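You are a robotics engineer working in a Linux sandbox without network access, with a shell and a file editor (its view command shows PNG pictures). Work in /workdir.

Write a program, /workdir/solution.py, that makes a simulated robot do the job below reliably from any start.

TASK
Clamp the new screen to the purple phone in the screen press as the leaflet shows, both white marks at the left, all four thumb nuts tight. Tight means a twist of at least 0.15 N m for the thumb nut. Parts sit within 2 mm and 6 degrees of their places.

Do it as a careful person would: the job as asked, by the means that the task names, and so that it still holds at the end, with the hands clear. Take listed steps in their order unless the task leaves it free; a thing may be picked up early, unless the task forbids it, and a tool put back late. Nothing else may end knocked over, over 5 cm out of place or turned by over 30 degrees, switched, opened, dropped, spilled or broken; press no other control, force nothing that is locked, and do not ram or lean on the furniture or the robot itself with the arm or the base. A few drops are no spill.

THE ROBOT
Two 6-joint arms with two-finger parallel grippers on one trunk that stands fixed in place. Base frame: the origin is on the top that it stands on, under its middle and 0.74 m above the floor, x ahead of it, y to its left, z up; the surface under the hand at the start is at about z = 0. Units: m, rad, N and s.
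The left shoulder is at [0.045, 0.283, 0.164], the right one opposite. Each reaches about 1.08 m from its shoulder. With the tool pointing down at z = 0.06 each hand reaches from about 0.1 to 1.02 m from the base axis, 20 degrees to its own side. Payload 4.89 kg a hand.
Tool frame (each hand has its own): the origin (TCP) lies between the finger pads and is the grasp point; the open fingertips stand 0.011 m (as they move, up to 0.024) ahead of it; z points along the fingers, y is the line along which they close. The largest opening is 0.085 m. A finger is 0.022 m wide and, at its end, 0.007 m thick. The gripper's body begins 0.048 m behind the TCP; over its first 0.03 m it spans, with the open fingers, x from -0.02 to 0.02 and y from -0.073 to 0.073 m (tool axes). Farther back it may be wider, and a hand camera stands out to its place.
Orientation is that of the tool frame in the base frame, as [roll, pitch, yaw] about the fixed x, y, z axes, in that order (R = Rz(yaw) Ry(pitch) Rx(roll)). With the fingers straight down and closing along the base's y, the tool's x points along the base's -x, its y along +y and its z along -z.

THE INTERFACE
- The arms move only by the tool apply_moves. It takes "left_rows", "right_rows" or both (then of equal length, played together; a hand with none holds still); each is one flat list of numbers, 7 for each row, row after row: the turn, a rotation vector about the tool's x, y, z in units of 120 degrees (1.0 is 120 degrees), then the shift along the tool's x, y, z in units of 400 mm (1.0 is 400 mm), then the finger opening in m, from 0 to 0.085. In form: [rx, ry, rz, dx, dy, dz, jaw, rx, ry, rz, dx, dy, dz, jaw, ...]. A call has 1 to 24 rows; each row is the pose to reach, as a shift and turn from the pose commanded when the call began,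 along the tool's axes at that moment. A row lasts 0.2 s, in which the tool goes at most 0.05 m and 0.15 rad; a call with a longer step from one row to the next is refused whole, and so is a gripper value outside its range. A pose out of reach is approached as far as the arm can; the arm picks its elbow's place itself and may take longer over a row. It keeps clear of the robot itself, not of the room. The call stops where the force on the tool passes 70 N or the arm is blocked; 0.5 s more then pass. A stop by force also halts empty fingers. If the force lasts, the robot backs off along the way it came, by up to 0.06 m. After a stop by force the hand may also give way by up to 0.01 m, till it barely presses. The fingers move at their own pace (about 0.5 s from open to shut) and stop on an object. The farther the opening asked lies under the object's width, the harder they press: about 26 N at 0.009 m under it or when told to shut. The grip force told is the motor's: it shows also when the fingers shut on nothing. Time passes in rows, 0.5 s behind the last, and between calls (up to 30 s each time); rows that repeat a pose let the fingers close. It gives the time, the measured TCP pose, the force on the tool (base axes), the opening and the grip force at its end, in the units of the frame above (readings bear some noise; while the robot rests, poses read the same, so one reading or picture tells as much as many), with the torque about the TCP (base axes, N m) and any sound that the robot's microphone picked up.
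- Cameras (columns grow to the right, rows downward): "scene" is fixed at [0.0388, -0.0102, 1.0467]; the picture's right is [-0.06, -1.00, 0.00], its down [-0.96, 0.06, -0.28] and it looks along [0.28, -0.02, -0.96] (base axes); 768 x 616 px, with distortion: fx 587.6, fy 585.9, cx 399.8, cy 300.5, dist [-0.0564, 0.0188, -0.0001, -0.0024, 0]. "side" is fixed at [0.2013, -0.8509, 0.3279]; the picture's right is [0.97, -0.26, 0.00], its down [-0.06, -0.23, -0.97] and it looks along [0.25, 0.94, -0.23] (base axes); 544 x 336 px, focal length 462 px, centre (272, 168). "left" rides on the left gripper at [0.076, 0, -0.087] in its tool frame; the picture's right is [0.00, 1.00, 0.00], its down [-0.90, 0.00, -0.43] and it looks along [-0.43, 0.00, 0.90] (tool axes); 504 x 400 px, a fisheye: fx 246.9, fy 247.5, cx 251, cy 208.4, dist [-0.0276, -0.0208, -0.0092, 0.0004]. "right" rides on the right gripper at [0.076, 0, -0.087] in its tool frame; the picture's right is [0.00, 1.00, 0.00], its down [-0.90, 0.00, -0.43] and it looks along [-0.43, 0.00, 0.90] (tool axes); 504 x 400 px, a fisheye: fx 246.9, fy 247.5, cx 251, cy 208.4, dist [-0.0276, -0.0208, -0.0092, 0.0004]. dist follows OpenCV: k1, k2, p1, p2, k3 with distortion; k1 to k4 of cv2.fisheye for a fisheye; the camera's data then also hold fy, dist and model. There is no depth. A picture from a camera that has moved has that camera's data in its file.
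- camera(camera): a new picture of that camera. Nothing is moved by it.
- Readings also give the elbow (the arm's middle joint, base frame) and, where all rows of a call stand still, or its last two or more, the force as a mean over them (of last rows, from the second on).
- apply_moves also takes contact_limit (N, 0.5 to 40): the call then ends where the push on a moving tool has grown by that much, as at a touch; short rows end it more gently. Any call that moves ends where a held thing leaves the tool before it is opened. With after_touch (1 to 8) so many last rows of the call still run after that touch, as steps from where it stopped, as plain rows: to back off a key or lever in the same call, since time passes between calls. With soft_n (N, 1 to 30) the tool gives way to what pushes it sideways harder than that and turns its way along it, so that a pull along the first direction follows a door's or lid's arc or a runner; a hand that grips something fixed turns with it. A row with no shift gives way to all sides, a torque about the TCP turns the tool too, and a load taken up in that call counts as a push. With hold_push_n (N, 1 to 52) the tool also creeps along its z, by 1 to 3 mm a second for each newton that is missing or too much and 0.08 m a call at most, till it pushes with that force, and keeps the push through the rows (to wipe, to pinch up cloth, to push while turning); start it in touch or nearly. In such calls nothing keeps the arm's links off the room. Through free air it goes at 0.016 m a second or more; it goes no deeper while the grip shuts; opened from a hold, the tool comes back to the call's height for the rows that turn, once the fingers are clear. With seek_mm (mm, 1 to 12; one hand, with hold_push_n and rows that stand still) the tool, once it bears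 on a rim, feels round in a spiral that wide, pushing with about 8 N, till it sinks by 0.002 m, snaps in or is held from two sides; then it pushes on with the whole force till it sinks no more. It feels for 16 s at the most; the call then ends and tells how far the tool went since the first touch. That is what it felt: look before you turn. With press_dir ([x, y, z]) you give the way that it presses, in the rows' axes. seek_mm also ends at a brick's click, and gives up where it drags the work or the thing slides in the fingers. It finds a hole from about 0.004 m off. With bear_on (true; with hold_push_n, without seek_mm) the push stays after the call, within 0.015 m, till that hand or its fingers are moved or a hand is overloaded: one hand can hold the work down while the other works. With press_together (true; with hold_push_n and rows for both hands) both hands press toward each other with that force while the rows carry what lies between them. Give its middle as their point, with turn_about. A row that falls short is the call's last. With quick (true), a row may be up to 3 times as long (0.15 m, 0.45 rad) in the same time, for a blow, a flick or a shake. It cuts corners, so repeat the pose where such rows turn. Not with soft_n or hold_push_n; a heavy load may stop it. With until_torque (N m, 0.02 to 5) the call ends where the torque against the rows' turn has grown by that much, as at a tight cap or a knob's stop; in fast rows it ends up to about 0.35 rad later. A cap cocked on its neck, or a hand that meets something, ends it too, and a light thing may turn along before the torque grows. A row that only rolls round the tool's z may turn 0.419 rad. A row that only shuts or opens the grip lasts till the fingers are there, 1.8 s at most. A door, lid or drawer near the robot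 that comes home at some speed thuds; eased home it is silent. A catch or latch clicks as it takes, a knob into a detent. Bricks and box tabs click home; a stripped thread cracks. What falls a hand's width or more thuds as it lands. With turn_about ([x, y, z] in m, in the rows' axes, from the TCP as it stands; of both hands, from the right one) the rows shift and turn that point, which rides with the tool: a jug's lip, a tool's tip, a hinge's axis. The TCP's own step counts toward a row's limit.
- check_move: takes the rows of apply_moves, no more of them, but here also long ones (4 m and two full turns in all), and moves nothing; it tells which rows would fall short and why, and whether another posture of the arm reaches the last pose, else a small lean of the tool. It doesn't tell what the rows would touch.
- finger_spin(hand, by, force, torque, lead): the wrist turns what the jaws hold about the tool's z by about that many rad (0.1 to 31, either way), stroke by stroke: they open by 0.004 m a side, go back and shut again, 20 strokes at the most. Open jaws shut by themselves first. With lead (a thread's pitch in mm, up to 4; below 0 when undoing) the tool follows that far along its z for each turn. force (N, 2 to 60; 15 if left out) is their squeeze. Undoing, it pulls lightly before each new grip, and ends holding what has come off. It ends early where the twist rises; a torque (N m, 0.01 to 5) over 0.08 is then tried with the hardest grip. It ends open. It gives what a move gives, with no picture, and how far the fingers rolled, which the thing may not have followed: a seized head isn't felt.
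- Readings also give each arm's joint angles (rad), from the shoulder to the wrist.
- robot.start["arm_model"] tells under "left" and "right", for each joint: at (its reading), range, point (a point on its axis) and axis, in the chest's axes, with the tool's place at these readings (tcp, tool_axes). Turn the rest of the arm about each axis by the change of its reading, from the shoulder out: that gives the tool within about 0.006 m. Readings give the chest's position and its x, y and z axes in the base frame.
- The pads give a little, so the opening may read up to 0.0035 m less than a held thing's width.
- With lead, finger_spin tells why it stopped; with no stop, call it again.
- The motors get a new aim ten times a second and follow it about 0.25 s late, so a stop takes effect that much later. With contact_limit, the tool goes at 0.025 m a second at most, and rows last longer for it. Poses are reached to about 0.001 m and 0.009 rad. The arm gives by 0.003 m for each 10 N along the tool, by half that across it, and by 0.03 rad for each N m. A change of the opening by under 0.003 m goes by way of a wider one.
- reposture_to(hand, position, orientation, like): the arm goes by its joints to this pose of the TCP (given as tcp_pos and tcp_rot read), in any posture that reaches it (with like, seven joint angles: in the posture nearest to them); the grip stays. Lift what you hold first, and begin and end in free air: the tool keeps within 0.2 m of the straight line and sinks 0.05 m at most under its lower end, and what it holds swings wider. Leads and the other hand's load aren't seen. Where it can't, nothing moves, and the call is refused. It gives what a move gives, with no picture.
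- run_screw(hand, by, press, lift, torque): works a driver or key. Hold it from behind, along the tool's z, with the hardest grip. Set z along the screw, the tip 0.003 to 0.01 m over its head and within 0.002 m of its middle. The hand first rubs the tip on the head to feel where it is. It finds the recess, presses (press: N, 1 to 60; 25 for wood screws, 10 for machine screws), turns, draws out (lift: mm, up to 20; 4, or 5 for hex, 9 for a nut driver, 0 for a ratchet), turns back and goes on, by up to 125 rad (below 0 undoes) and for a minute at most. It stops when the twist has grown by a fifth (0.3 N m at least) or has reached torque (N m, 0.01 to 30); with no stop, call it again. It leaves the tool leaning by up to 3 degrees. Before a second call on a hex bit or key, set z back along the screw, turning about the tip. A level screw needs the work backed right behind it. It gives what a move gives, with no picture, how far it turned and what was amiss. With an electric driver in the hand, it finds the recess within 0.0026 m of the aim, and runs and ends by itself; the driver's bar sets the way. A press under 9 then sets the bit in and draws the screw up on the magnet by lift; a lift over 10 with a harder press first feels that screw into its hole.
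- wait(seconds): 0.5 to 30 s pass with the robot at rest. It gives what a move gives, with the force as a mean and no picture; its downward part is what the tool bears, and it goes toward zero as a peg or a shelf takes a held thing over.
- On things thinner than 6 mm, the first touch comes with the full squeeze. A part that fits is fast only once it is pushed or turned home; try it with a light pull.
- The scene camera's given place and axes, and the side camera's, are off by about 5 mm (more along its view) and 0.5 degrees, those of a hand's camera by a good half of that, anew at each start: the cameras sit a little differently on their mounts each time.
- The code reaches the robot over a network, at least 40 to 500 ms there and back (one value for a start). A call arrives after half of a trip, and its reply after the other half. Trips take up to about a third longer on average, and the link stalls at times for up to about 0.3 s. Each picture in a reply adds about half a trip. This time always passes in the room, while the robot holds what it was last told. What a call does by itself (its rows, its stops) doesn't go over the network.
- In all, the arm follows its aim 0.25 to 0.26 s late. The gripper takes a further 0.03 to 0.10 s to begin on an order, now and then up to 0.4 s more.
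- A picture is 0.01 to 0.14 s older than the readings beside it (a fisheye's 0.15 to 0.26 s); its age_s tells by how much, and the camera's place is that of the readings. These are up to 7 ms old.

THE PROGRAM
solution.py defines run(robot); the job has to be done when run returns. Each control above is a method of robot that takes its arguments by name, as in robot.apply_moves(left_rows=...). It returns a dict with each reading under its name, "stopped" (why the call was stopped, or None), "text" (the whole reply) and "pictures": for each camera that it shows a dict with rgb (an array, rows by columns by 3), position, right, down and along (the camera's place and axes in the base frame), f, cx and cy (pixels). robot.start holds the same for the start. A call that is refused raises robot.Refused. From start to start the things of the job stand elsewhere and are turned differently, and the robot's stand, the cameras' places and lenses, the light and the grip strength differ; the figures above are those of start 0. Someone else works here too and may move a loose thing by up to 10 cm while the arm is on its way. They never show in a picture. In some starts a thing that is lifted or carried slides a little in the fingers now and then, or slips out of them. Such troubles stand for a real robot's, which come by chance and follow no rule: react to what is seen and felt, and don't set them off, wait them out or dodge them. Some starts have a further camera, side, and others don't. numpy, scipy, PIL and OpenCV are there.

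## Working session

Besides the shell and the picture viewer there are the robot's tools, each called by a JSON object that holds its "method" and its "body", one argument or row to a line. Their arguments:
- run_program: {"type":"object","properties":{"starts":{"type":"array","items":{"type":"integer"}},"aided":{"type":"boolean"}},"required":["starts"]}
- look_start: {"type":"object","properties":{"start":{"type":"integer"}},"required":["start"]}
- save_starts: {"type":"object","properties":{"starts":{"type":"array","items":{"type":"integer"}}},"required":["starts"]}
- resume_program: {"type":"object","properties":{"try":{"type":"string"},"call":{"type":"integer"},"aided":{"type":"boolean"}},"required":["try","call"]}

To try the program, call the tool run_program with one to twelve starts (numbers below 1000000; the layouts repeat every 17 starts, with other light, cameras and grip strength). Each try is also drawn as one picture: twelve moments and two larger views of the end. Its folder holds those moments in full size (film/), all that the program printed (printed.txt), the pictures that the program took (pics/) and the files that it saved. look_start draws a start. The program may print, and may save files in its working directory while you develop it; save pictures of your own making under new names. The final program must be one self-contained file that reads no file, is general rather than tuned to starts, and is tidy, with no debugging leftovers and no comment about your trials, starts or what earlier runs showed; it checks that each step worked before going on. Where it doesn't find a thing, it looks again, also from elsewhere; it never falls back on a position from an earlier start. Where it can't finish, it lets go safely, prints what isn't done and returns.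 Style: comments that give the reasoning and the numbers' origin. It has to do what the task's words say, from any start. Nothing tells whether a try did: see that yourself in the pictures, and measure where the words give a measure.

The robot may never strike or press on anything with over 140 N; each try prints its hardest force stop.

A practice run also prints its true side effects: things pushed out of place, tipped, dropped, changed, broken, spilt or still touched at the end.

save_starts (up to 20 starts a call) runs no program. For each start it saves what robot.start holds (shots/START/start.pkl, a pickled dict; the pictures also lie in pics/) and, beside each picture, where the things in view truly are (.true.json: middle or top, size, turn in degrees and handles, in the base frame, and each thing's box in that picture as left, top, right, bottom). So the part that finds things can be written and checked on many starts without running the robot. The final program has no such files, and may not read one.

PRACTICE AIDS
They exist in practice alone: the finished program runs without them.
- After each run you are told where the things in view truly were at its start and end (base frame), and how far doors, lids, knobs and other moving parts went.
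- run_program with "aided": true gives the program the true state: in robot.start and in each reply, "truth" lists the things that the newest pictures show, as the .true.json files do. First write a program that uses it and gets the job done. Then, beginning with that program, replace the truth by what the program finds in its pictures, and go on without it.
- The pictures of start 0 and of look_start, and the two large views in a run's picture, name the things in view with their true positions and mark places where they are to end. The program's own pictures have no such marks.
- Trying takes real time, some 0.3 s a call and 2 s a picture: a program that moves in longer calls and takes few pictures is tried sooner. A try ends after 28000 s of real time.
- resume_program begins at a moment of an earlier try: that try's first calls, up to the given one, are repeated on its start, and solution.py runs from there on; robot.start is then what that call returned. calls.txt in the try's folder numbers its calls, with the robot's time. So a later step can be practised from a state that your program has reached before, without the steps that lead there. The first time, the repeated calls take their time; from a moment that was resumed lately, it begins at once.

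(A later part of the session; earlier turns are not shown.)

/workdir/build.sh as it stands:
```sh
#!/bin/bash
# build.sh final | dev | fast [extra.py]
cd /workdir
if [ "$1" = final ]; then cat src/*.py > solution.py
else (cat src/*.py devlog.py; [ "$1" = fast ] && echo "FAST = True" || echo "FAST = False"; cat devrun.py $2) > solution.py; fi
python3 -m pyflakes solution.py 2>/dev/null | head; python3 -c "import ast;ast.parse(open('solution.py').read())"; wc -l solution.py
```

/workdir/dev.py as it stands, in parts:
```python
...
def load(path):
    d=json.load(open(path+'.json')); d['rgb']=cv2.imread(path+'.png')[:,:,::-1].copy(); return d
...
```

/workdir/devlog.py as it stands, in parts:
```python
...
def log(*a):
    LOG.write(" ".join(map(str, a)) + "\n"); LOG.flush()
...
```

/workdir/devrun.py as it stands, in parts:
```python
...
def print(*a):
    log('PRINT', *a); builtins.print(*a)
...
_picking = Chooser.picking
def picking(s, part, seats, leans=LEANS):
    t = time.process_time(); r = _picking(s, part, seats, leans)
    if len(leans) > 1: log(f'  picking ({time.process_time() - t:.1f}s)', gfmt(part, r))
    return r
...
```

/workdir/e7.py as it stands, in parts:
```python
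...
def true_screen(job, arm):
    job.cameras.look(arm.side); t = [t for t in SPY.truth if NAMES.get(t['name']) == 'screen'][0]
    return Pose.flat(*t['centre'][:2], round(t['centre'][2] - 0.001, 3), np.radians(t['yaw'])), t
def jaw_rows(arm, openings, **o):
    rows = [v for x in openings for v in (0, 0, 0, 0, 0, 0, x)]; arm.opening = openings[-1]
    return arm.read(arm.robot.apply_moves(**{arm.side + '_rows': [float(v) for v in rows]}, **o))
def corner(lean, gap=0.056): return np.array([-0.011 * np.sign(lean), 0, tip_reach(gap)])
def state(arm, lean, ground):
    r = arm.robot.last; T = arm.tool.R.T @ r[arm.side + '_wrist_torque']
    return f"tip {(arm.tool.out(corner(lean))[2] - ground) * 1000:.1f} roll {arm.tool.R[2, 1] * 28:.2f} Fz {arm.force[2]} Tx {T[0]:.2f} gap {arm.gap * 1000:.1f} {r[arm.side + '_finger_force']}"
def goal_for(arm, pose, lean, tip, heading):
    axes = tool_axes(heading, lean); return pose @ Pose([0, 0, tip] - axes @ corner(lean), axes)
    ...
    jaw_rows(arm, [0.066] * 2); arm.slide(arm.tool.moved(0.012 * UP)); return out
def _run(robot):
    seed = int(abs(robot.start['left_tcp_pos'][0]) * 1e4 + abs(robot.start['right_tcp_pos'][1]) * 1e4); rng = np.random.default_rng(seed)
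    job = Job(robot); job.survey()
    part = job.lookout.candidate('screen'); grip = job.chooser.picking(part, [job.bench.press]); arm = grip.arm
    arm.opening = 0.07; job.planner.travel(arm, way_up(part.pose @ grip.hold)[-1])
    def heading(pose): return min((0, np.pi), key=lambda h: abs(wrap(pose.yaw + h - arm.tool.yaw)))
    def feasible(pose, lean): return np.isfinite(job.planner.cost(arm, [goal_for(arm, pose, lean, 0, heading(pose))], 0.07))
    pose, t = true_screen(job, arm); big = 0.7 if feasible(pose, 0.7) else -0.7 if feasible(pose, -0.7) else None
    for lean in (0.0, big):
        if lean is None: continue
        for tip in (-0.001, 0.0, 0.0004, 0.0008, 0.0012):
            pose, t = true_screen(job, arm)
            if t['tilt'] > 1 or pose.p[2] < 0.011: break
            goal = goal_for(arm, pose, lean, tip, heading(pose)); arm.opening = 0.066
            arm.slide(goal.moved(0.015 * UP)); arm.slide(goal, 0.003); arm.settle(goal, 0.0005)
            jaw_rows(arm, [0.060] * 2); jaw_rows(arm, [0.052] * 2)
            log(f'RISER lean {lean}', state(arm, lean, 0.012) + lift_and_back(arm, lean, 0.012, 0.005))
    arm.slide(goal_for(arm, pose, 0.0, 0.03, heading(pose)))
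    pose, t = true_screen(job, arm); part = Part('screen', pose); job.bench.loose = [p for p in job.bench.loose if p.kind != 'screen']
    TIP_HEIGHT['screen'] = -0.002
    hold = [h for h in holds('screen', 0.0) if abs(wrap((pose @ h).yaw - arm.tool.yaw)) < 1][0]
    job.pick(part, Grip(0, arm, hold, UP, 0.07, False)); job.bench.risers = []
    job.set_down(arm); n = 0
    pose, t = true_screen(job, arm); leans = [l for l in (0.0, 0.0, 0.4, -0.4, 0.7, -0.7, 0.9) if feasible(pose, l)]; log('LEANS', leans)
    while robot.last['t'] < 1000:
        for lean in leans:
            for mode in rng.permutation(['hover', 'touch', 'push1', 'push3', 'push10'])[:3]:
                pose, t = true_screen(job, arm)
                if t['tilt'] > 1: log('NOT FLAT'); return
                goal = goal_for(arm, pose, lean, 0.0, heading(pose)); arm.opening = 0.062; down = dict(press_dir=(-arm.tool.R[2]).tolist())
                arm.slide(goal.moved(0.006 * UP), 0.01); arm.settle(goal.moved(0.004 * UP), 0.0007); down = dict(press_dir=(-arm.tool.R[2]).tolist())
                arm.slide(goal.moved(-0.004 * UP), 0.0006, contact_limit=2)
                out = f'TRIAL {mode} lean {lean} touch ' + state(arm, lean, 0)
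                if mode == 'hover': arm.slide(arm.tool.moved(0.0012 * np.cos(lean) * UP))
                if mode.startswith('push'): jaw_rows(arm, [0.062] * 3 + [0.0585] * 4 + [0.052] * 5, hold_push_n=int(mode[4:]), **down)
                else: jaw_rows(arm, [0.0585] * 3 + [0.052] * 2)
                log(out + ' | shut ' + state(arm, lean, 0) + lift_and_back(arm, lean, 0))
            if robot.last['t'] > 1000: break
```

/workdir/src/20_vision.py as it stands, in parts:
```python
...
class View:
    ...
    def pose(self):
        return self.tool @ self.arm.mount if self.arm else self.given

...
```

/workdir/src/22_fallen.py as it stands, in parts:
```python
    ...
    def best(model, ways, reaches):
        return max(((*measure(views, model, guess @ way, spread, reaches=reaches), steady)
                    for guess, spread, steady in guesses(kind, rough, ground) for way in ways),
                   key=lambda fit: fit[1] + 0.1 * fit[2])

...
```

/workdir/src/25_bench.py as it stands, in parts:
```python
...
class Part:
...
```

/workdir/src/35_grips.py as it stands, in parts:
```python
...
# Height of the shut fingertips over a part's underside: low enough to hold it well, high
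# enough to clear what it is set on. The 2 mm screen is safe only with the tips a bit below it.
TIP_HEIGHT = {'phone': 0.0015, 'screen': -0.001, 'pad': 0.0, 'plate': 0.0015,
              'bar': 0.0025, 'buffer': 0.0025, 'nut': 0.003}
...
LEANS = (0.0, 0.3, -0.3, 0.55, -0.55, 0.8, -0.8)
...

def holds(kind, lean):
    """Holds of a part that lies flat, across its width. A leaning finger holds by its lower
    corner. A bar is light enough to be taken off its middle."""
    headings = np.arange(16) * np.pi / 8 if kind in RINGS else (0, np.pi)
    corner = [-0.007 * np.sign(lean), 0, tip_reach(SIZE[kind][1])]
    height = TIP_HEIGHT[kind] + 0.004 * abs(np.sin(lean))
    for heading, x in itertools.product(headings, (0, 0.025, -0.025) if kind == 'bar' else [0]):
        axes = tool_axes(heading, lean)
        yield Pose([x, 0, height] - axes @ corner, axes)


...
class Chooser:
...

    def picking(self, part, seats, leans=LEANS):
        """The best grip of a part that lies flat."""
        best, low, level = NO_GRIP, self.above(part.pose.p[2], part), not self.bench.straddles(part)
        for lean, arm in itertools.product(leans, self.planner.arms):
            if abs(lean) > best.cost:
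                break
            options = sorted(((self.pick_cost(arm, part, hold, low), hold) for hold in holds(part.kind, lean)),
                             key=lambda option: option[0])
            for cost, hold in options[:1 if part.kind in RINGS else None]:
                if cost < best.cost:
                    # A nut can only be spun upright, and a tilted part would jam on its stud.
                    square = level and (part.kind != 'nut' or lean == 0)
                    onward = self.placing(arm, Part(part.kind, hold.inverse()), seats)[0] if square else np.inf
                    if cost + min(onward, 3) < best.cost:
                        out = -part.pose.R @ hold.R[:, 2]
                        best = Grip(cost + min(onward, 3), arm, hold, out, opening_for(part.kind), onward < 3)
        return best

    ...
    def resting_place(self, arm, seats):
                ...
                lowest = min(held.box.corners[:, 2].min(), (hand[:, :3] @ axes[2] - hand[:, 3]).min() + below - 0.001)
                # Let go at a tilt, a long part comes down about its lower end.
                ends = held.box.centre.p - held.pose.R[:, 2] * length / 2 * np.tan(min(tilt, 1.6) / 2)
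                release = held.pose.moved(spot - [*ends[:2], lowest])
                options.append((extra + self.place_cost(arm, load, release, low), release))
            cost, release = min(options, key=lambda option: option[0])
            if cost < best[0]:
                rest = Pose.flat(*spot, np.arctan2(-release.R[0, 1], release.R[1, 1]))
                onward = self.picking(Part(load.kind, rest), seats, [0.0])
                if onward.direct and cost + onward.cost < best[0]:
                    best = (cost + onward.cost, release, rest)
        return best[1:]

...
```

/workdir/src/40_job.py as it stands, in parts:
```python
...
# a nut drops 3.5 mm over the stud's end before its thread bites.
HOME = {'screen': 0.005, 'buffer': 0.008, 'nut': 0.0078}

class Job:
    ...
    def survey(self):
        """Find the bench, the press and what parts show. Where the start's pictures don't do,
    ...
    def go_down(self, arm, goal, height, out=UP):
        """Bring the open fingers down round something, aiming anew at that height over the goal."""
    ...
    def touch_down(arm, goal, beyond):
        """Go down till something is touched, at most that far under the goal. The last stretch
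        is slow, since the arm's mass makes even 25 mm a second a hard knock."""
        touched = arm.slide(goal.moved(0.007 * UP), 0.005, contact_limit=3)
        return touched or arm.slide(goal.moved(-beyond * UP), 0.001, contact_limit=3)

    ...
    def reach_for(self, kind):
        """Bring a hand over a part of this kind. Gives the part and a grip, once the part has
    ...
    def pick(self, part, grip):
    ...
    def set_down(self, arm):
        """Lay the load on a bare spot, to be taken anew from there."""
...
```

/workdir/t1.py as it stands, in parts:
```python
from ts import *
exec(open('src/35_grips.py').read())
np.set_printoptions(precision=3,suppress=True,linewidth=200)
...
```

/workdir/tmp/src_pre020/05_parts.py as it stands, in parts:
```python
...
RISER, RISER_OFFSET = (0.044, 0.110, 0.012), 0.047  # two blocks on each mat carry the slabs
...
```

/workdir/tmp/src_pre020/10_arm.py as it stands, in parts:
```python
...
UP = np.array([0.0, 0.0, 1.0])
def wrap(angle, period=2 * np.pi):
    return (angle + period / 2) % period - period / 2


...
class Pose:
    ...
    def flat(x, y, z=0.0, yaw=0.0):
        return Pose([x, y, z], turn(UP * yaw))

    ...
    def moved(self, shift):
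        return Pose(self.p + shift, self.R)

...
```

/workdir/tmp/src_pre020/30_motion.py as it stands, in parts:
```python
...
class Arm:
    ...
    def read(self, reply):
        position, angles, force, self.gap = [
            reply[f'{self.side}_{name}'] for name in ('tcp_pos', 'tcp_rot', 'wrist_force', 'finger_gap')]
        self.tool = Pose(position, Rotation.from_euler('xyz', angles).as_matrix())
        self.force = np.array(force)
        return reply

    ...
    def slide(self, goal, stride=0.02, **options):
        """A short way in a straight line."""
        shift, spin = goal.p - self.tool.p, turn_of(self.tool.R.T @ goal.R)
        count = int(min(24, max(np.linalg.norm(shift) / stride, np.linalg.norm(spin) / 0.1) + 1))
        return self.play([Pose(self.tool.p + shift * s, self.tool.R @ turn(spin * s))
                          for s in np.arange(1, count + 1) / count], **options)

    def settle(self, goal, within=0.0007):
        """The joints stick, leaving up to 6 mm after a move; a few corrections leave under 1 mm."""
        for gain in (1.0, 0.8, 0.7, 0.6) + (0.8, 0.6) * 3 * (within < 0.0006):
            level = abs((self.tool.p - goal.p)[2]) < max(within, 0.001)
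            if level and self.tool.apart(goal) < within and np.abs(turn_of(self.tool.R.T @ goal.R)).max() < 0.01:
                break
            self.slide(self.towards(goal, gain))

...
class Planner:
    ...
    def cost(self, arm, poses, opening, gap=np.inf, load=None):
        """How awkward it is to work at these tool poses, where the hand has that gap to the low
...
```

```bash
cd /workdir; grep -h RISER runs/023_*/log.txt | sort -k3,3n -k5,5n
```

```text
RISER lean 0.0 tip -1.2 roll 0.01 Fz -0.6 Tx 0.07 gap 56.0 9.9 | up gap 56.0 9.7 | firm 56.0 OK
RISER lean 0.0 tip -1.2 roll 0.04 Fz -0.6 Tx 0.01 gap 56.0 13.1 | up gap 56.0 13.2 | firm 56.0 OK
RISER lean 0.0 tip -1.0 roll 0.04 Fz 0.5 Tx 0.03 gap 56.1 11.6 | up gap 56.1 11.6 | firm 56.1 OK
RISER lean 0.0 tip -0.9 roll 0.01 Fz -0.5 Tx 0.00 gap 55.8 8.1 | up gap 55.8 7.8 | firm 55.8 OK
RISER lean 0.0 tip -0.8 roll -0.18 Fz -0.5 Tx -0.02 gap 55.9 13.8 | up gap 55.9 13.3 | firm 55.9 OK
RISER lean 0.0 tip -0.6 roll -0.04 Fz 0.3 Tx -0.01 gap 56.0 9.1 | up gap 56.0 8.7 | firm 56.0 OK
RISER lean 0.0 tip -0.4 roll 0.10 Fz 1.4 Tx 0.00 gap 55.9 15.5 | up gap 55.9 15.7 | firm 55.9 OK
RISER lean 0.0 tip -0.2 roll 0.01 Fz -0.1 Tx -0.07 gap 56.0 9.6 | up gap 56.0 9.6 | firm 56.0 OK
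RISER lean 0.0 tip 0.2 roll -0.16 Fz 3.1 Tx 0.05 gap 56.0 16.4 | up gap 56.0 16.4 | firm 56.0 OK
RISER lean 0.0 tip 1.0 roll -0.04 Fz 1.7 Tx -0.06 gap 55.1 6.4 | up gap 52.0 0.1 FAIL
RISER lean 0.0 tip 1.0 roll -0.10 Fz 2.3 Tx 0.06 gap 55.3 6.2 | up gap 52.1 0.1 FAIL
RISER lean 0.0 tip 1.1 roll -0.04 Fz 2.2 Tx -0.04 gap 55.6 6.6 | up gap 52.0 0.0 FAIL
RISER lean 0.0 tip 1.1 roll 0.02 Fz 2.6 Tx -0.04 gap 55.2 6.7 | up gap 52.1 0.0 FAIL
RISER lean 0.0 tip 1.2 roll -0.10 Fz 2.3 Tx 0.03 gap 55.2 6.4 | up gap 52.1 0.0 FAIL
RISER lean 0.0 tip 1.2 roll -0.10 Fz 3.3 Tx 0.04 gap 55.3 6.9 | up gap 52.0 0.1 FAIL
RISER lean 0.0 tip 1.3 roll -0.04 Fz 1.6 Tx 0.05 gap 55.5 6.4 | up gap 52.0 0.1 FAIL
RISER lean 0.0 tip 1.3 roll -0.04 Fz 2.8 Tx 0.07 gap 55.2 7.3 | up gap 51.6 0.1 FAIL
RISER lean 0.0 tip 1.3 roll 0.16 Fz 3.5 Tx -0.02 gap 55.4 12.3 | up gap 54.3 0.9 FAIL
RISER lean 0.0 tip 1.4 roll -0.10 Fz 2.0 Tx 0.06 gap 54.7 5.2 | up gap 51.9 0.1 FAIL
RISER lean 0.0 tip 1.5 roll -0.04 Fz 1.3 Tx 0.04 gap 55.3 6.5 | up gap 52.1 0.1 FAIL
RISER lean 0.0 tip 1.6 roll -0.16 Fz 3.8 Tx 0.04 gap 54.6 6.3 | up gap 51.4 0.0 FAIL
RISER lean 0.0 tip 1.6 roll 0.04 Fz 3.9 Tx -0.06 gap 54.5 10.2 | up gap 51.6 0.1 FAIL
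RISER lean 0.0 tip 1.7 roll 0.10 Fz 2.5 Tx -0.03 gap 54.5 8.1 | up gap 51.9 0.0 FAIL
RISER lean 0.0 tip 1.7 roll 0.10 Fz 3.2 Tx -0.01 gap 54.2 7.7 | up gap 51.6 0.1 FAIL
RISER lean 0.0 tip 1.8 roll -0.04 Fz 2.5 Tx 0.03 gap 54.3 4.8 | up gap 52.2 0.1 FAIL
RISER lean 0.0 tip 2.0 roll -0.04 Fz 2.2 Tx 0.05 gap 53.8 6.2 | up gap 55.0 0.0 FAIL
RISER lean 0.0 tip 2.2 roll -0.10 Fz 2.2 Tx -0.04 gap 54.6 6.7 | up gap 51.4 0.1 FAIL
RISER lean 0.0 tip 2.4 roll 0.24 Fz 2.7 Tx -0.04 gap 52.9 1.7 | up gap 52.0 0.0 FAIL
RISER lean 0.0 tip 2.5 roll 0.10 Fz 4.3 Tx -0.09 gap 51.2 2.0 | up gap 52.3 0.1 FAIL
RISER lean 0.0 tip 2.6 roll 0.02 Fz 4.6 Tx -0.03 gap 52.5 0.8 | up gap 52.0 0.0 FAIL
RISER lean 0.7 tip -1.7 roll 0.03 Fz 0.6 Tx 0.01 gap 55.9 13.5 | up gap 55.9 13.5 | firm 55.9 OK
RISER lean 0.7 tip -1.2 roll -0.03 Fz -0.1 Tx -0.04 gap 55.9 8.3 | up gap 55.9 7.9 | firm 55.9 OK
RISER lean 0.7 tip -1.0 roll -0.01 Fz 0.2 Tx 0.01 gap 56.0 8.6 | up gap 56.0 8.9 | firm 56.0 OK
RISER lean 0.7 tip -0.9 roll -0.08 Fz 0.5 Tx 0.01 gap 56.0 16.2 | up gap 56.0 15.6 | firm 56.0 OK
RISER lean 0.7 tip -0.9 roll 0.14 Fz 0.9 Tx -0.00 gap 56.2 9.8 | up gap 56.2 10.3 | firm 56.2 OK
RISER lean 0.7 tip -0.3 roll 0.12 Fz 0.2 Tx -0.05 gap 55.9 10.1 | up gap 55.9 9.6 | firm 55.9 OK
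RISER lean 0.7 tip -0.3 roll 0.14 Fz 0.5 Tx -0.00 gap 56.1 8.8 | up gap 56.1 8.5 | firm 56.1 OK
RISER lean 0.7 tip -0.2 roll -0.01 Fz -0.7 Tx -0.01 gap 56.1 7.9 | up gap 56.1 8.0 | firm 56.1 OK
RISER lean 0.7 tip -0.2 roll -0.08 Fz 0.1 Tx -0.04 gap 56.1 13.4 | up gap 56.1 13.5 | firm 56.1 OK
RISER lean 0.7 tip -0.2 roll 0.06 Fz -0.3 Tx -0.02 gap 55.8 8.2 | up gap 55.8 7.8 | firm 55.8 OK
RISER lean 0.7 tip -0.2 roll 0.06 Fz 0.7 Tx 0.02 gap 56.0 8.4 | up gap 56.0 8.3 | firm 56.0 OK
RISER lean 0.7 tip -0.2 roll 0.08 Fz 1.3 Tx -0.04 gap 56.0 8.9 | up gap 56.0 8.8 | firm 56.0 OK
RISER lean 0.7 tip 0.2 roll 0.10 Fz 0.4 Tx 0.02 gap 56.0 13.2 | up gap 56.0 13.0 | firm 56.0 OK
RISER lean 0.7 tip 0.4 roll -0.18 Fz 0.1 Tx 0.02 gap 56.0 9.5 | up gap 56.0 10.3 | firm 56.0 OK
RISER lean 0.7 tip 0.6 roll 0.08 Fz 0.1 Tx -0.01 gap 56.0 9.7 | up gap 56.0 9.3 | firm 56.0 OK
RISER lean 0.7 tip 0.7 roll -0.01 Fz 0.5 Tx 0.04 gap 56.1 15.8 | up gap 56.1 15.7 | firm 55.6 OK
RISER lean 0.7 tip 0.7 roll -0.01 Fz 1.0 Tx -0.01 gap 55.9 6.7 | up gap 55.9 7.5 | firm 55.9 OK
RISER lean 0.7 tip 0.7 roll 0.08 Fz 0.4 Tx -0.01 gap 55.8 14.2 | up gap 55.8 14.2 | firm 55.8 OK
RISER lean 0.7 tip 0.8 roll -0.18 Fz -0.3 Tx -0.01 gap 55.9 7.6 | up gap 55.9 7.7 | firm 55.5 OK
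RISER lean 0.7 tip 0.9 roll 0.03 Fz -0.5 Tx 0.02 gap 55.5 9.0 | up gap 55.5 8.9 | firm 55.5 OK
RISER lean 0.7 tip 0.9 roll 0.08 Fz -0.1 Tx -0.04 gap 56.1 8.6 | up gap 56.1 8.4 | firm 55.4 OK
RISER lean 0.7 tip 1.0 roll -0.01 Fz 0.6 Tx 0.02 gap 55.7 15.0 | up gap 55.7 14.8 | firm 55.5 OK
RISER lean 0.7 tip 1.0 roll -0.03 Fz -0.1 Tx -0.00 gap 55.4 7.9 | up gap 55.4 7.2 | firm 44.2 WEAK
RISER lean 0.7 tip 1.1 roll -0.10 Fz -0.9 Tx -0.01 gap 55.1 9.5 | up gap 55.1 9.7 | firm 45.7 WEAK
RISER lean 0.7 tip 1.1 roll -0.12 Fz 0.8 Tx 0.01 gap 55.7 10.5 | up gap 55.7 10.7 | firm 49.3 WEAK
RISER lean 0.7 tip 1.1 roll 0.03 Fz 0.4 Tx 0.01 gap 55.5 7.4 | up gap 55.5 6.8 | firm 45.7 WEAK
RISER lean 0.7 tip 1.3 roll -0.01 Fz -0.3 Tx -0.03 gap 55.1 5.8 | up gap 55.1 6.9 | firm 45.9 WEAK
RISER lean 0.7 tip 1.5 roll 0.08 Fz 1.4 Tx -0.03 gap 55.4 4.7 | up gap 52.5 0.1 FAIL
RISER lean 0.7 tip 2.4 roll 0.01 Fz 2.7 Tx 0.03 gap 52.8 2.5 | up gap 51.8 0.0 FAIL
RISER lean 0.7 tip 2.6 roll -0.01 Fz 2.4 Tx 0.01 gap 52.6 0.3 | up gap 52.2 0.0 FAIL
```

```bash
cd /workdir
python3 - <<'E'
import re
p='src/35_grips.py'; s=open(p).read()
s=s.replace("""# enough to clear what it is set on. The 2 mm screen is safe only with the tips a bit below it.
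TIP_HEIGHT = {'phone': 0.0015, 'screen': -0.001,""","""# enough to clear what it is set on. The tips are rounded off over 2 mm, so they hold the 2 mm
# screen safely only from below its underside, which its riser allows.
TIP_HEIGHT = {'phone': 0.0015, 'screen': -0.002,""")
s=s.replace("""def holds(kind, lean):
""","""def leans_for(part):
    \"\"\"Upright fingertips slide over a screen that has fallen flat; their sharp corners bite.\"\"\"
    return LEANS[3:] if part.kind == 'screen' and part.pose.p[2] < RISER[2] - 0.003 else LEANS


def holds(kind, lean):
""")
s=s.replace("""    height = TIP_HEIGHT[kind] + 0.004 * abs(np.sin(lean))
""","""    height = max(TIP_HEIGHT[kind], -0.0005) + 0.004 * abs(np.sin(lean)) if lean else TIP_HEIGHT[kind]
""")
s=s.replace("""    def picking(self, part, seats, leans=LEANS):
        \"\"\"The best grip of a part that lies flat.\"\"\"""","""    def picking(self, part, seats, choices=None):
        \"\"\"The best grip of a part that lies flat, with one of the first so many leans.\"\"\"""")
s=s.replace("itertools.product(leans, self.planner.arms):\n            if abs(lean) > best.cost","itertools.product(leans_for(part)[:choices], self.planner.arms):\n            if abs(lean) > best.cost")
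s=s.replace("self.picking(Part(load.kind, rest), seats, [0.0])","self.picking(Part(load.kind, rest), seats, 1)")
open(p,'w').write(s)
p='src/40_job.py'; s=open(p).read()
s=s.replace("HOME = {'screen': 0.005,","HOME = {'screen': 0.006,")
open(p,'w').write(s)
p='devrun.py'; s=open(p).read()
s=s.replace("def picking(s, part, seats, leans=LEANS):\n    t = time.process_time(); r = _picking(s, part, seats, leans)\n    if len(leans) > 1:","def picking(s, part, seats, choices=None):\n    t = time.process_time(); r = _picking(s, part, seats, choices)\n    if choices is None:")
open(p,'w').write(s)
E
cat tp.py; cat nuts.py
```

```text
# planner test with true places and a kinematic stand-in for the robot; "askew" first = rescue test
exec(open('rp.py').read())
import dev
OFF=dev.OFF
def truths(L):
    T={}
    for f in glob.glob(f'shots/{L}/pics/*.true.json')+glob.glob(f'shots/{L+17}/pics/*.true.json')+glob.glob(f'shots/{L+34}/pics/*.true.json'):
        J=json.load(open(f)); J=J if isinstance(J,list) else J.get('things',J.get('truth'))
        for t in J:
            if t['name'] in NAMES: T[t['name'],round(t['centre'][0],2),round(t['centre'][1],2)]=t
    out=[]
    for t in T.values():
        k=NAMES[t['name']]; p=Pose.flat(*t['centre'][:2],0 if k=='press' else t['centre'][2]-SIZE[k][2]/2,np.radians(t['yaw']+90*(k=='bar')))
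        if p.p[1]>OFF[L][1]-0.44 and all(q.apart(p)>0.012 for _,q in out): out.append((k,p))
    return out
LEAF={0:(.519,-.038),1:(.532,.042),2:(.553,-.04),3:(.545,0),4:(.55,-.003),5:(.503,.027),6:(.545,-.009),7:(.532,.057),8:(.546,0),9:(.55,0),10:(.554,.021),11:(.512,.059),12:(.541,0),13:(.535,.013),14:(.532,.03),15:(.543,0),16:(.5,.069)}
def fake(arm,poses,**k): arm.tool=poses[-1]; arm.rows+=len(poses); arm.calls+=1
Arm.play=fake
ASK=sys.argv[1]=='askew'
for L in map(int,sys.argv[1+ASK:]):
    r=R(); r.start=pickle.load(open(f'shots/{L}/start.pkl','rb')); arms=[Arm(r,h) for h in ('left','right')]; o=OFF[L]
    for a in arms: a.rows=a.calls=0
    b=Bench(Pose.flat(0.335+o[0],o[1]),Pose.flat(LEAF[L][0]+o[0],LEAF[L][1]+o[1])); T=truths(L)
    b.press=[p for k,p in T if k=='press'][0]
    if abs(wrap(b.press.yaw+np.pi/2))>0.7: b.press=Pose.flat(*b.press.p,-np.pi/2)
    b.loose=[Part(k,p) for k,p in T if k not in('press','leaflet')]
    pl=Planner(b,arms); ch=Chooser(b,pl); out=f'L{L}: '+''.join(str(len(ch.stations(b.press.p,a))) for a in arms)+' '; t0=time.time(); rng=np.random.default_rng(L)
    for kind in SLABS+('bar',)+RINGS:
        queue=[p for p in b.loose if p.kind==kind][:COUNT[kind]]
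        if ASK and queue:
            p=queue[0]; p.examined=p.askew=True; w,h=SIZE[kind][1:]
            if kind in MARKED or kind=='nut' and L%2: p.pose=flipped(kind,p.pose)
            elif kind in SLABS: p.pose=b.press@Pose([*rng.normal(0,.004,2),.04],turn([0,0,rng.normal(0,.15)])@turn([rng.normal(0,.15),rng.normal(0,.15),0]))
            else: p.pose=Pose.flat(*p.pose.p[:2],w/2,p.pose.yaw+(kind!='bar')*rng.uniform(0,6))@rolled(np.pi/2)@Pose([0,0,-h/2])
        while queue:
            part=queue.pop(0); local=b.seats(kind); seats=[b.press@s for s in local]
            try:
                t=time.time(); G=ch.rescuing(part) if part.askew else ch.picking(part,seats); c,arm,hold,d,op,direct=G; t=time.time()-t
                if arm is None: out+=f'\n  !!{kind}{part.pose.p} NO GRIP\n'; b.fitted.append(Part(kind,local[0])); continue
                g=part.pose@hold; u=g.R[2]; lean=np.arctan2(u[0],-u[2])
                out+='*'*part.askew+f"{kind[:2]}:{arm.side[0]}{c:.1f}"+(f'/{lean:.2f}' if abs(lean)>0.01 else '')+(f'@{g.into(middle(kind,part.pose).p)*1000}({t:.0f}s)' if part.askew else '')+('' if direct else '>')+' '
                arm.opening=op; pl.travel(arm,way_up(g,d)[-1],way_up(g,d)); arm.load=Part(kind,hold.inverse()); arm.gap=span(kind,hold); b.loose.remove(part); arm.tool=way_up(g,d,arm.load)[-1]
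                t=time.time(); seat,rest=(ch.placing(arm,arm.load,seats)[1],None) if direct else ch.resting_place(arm,seats); t=time.time()-t
                if seat is None: out+='\n  !!NO SPOT\n'; arm.load=None; b.fitted.append(Part(kind,local[0])); continue
                w=way_up(seat@hold,UP,arm.load); pl.travel(arm,w[-1],w); low=arm.load; arm.load=None
                if direct: k=int(np.argmin([s.apart(seat) for s in seats])); b.fitted.append(Part(kind,local.pop(k)))
                else:
                    p=Part(kind,rest); b.loose.append(p); queue.insert(0,p); tl=np.arccos(np.clip(seat.R[2,2] if kind in MARKED+('nut',) else abs(seat.R[2,2]),-1,1)); out+=f'{rest.p[:2]}t{tl:.2f} fall{Part(kind,seat).box.corners[:,2].min()*1000:.0f}({t:.0f}s) '
                    if kind=='nut' and tl>1.2: p.examined=p.askew=True; p.pose=Pose.flat(*rest.p[:2],.0125,rest.yaw)@rolled(np.pi/2)@Pose([0,0,-.007])
            except Trouble as e: out+=f'\n  !!{e}\n'; arm.load=None; b.fitted.append(Part(kind,local[0]))
    print(out,f'| rows {sum(a.rows for a in arms)} {time.time()-t0:.0f}s',flush=True)
import sys,re
L=open(f'runs/{sys.argv[1]}/log.txt').read().split('\n'); last={}; key=None; rows=[]
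for l in L:
    if l.startswith('== tighten'): key=l[11:]; cur={'key':key}; rows.append(cur)
    elif key and 'measure nut' in l: cur['yaw']=float(re.search(r'yaw (\S+)',l)[1]); cur['z']=re.search(r'true \[(.*?)\]',l)[1]
    elif key and 'measure filled' in l: cur['press']=re.search(r'at (\[.*?\] \S+)',l)[1]
    elif key and ' finge ' in l: cur['spin']=re.sub(r".*(r=\[.*?\]).*gap=\S+ \S+ (.*) \{(.*)\}",r'\1 \2 \3',l).replace("the twist at the wrist rose to the torque asked for","TW").replace("it turns too hard or the strokes slip at about","SLIP").replace("'fingers rolled': ","").replace("'strokes': ","s")
for i,r in enumerate(rows):
    nxt=rows[i+4]['yaw'] if i+4<len(rows) else None
    print(r['key'][:22].replace('0.0',''), r.get('press'), r.get('spin'), 'nut turned', None if nxt is None else round(((r['yaw']-nxt)%360)/57.3,2))
```

```bash
cd /workdir && export OMP_NUM_THREADS=1 && ./build.sh fast && timeout 300 python3 tp.py 7 4 && python3 -c "
import dev; print(dev.OFF)"
```

```text
2423 solution.py
L7: 33 ph:l3.6/0.30> [0.49 0.72]t0.00 fall-0(1s) ph:l0.9 sc:l0.7 pa:l0.7 pl:l0.6 ba:l0.2 ba:r2.5 bu:l1.4 bu:l0.3 bu:l0.5 bu:l1.6/-0.55 nu:l0.1 nu:l0.3 nu:l0.3 nu:r1.4  | rows 409 23s
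L4: 33 ph:l0.5 sc:l0.1 pa:l0.2 pl:l0.1 ba:r1.6 ba:l1.0 bu:l1.5/-0.55 bu:l1.2/-0.30 bu:l0.8/-0.30 bu:l0.2 nu:l0.1 nu:l0.1 nu:l0.2 nu:l4.6/0.80> [0.46 0.22]t0.00 fall-0(1s) nu:l0.3  | rows 469 28s
{0: (0, 0.05), 1: (-0.05, 0), 2: (0, -0.05), 3: (0, 0.05), 4: (0, 0.35), 5: (0, -0.05), 6: (0, 0.05), 7: (-0.05, 0.35), 8: (0, 0.05), 9: (0, 0.05), 10: (-0.05, 0), 11: (0, -0.05), 12: (-0.05, 0.1), 13: (-0.05, 0.1), 14: (0, 0.05), 15: (0, 0.05), 16: (0, 0.15)}
```

View /workdir/shots/7/pics/000_scene.png

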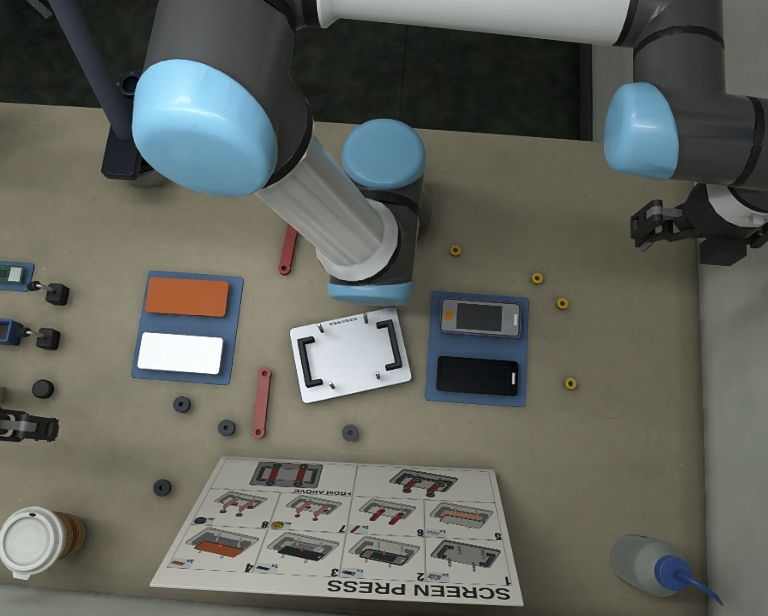

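```bash
cd /workdir && cat > mk.py <<'E'
# mk.py OUT SRC starts... : an extra that runs SRC's _run only on these starts (the others run the real job)
import sys,pickle
keys=[tuple(pickle.load(open(f'shots/{s}/start.pkl','rb'))['left_tcp_pos']) for s in sys.argv[3:]]
src=open(sys.argv[2]).read()
open(sys.argv[1],'w').write('_real = _run\n'+src+f'\n_exp = _run\ndef _run(robot):\n    return (_exp if any(np.allclose(robot.start["left_tcp_pos"], k, atol=0.0006) for k in {keys}) else _real)(robot)\n')
E
python3 - <<'E'
s=open('e7.py').read()
s=s[:s.index("def _run(robot):")]+'''def _run(robot):
    seed = int(abs(robot.start['left_tcp_pos'][0]) * 1e4 + abs(robot.start['right_tcp_pos'][1]) * 1e4); rng = np.random.default_rng(seed)
    job = Job(robot); job.survey(); job.seats = lambda kind: [job.bench.press.moved(0.021 * UP)]
    part, grip = job.reach_for('screen'); arm = grip.arm
    def heading(pose): return min((0, np.pi), key=lambda h: abs(wrap(pose.yaw + h - arm.tool.yaw)))
    def feasible(pose, lean): return np.isfinite(job.planner.cost(arm, [goal_for(arm, pose, lean, 0, heading(pose))], 0.07))
    part.pose = true_screen(job, arm)[0]; job.pick(part, grip._replace(direct=False)); job.bench.risers = []
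    job.set_down(arm)
    pose, t = true_screen(job, arm); leans = [l for l in (0.3, 0.55, 0.8, -0.55, -0.8) if feasible(pose, l)]; log('LEANS', leans)
    while robot.last['t'] < 1500:
        for lean in leans:
            for mode in rng.permutation(['plain', 'deep', 'staged', 'touch'])[:3]:
                pose, t = true_screen(job, arm)
                if t['tilt'] > 1: log('NOT FLAT'); return
                pose = pose.moved(rng.uniform(-0.001, 0.001, 3) * [1, 1, 0])
                goal = goal_for(arm, pose, lean, -0.0015 if mode == 'deep' else -0.0005, heading(pose)); arm.opening = 0.062 if mode == 'touch' else 0.07
                arm.slide(goal.moved(0.02 * UP), 0.01)
                try:
                    if mode == 'touch': arm.settle(goal.moved(0.008 * UP), 0.001); job.touch_down(arm, goal, 0.003)
                    else: job.go_down(arm, goal, 0.006, -goal.R[:, 2])
                except Trouble as e: log('T', e); continue
                out = f'TRIAL {mode} lean {lean} before {(arm.tool.out(corner(lean))[2]) * 1000:.1f}'
                if mode in ('plain', 'deep'): jaw_rows(arm, [0.0] * 2)
                else: jaw_rows(arm, [0.059] * 3 + [0.052] * 2); jaw_rows(arm, [0.0] * 2)
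                out += ' | shut ' + state(arm, lean, 0); low = arm.tool; arm.slide(low.moved(0.012 * UP), 0.004); arm.slide(low.moved(0.04 * UP)); ok = arm.gap > 0.05
                log(out, f'| up {arm.gap * 1000:.1f}', 'OK' if ok else 'FAIL')
                if ok: arm.slide(low.moved(0.003 * UP), 0.005)
                jaw_rows(arm, [0.07] * 2); arm.slide(arm.tool.moved(0.02 * UP))
            if robot.last['t'] > 1500: break
'''
open('e8.py','w').write(s)
E
python3 mk.py tmp/x.py e8.py 2 15 && ./build.sh dev tmp/x.py
```

```text
2479 solution.py
```

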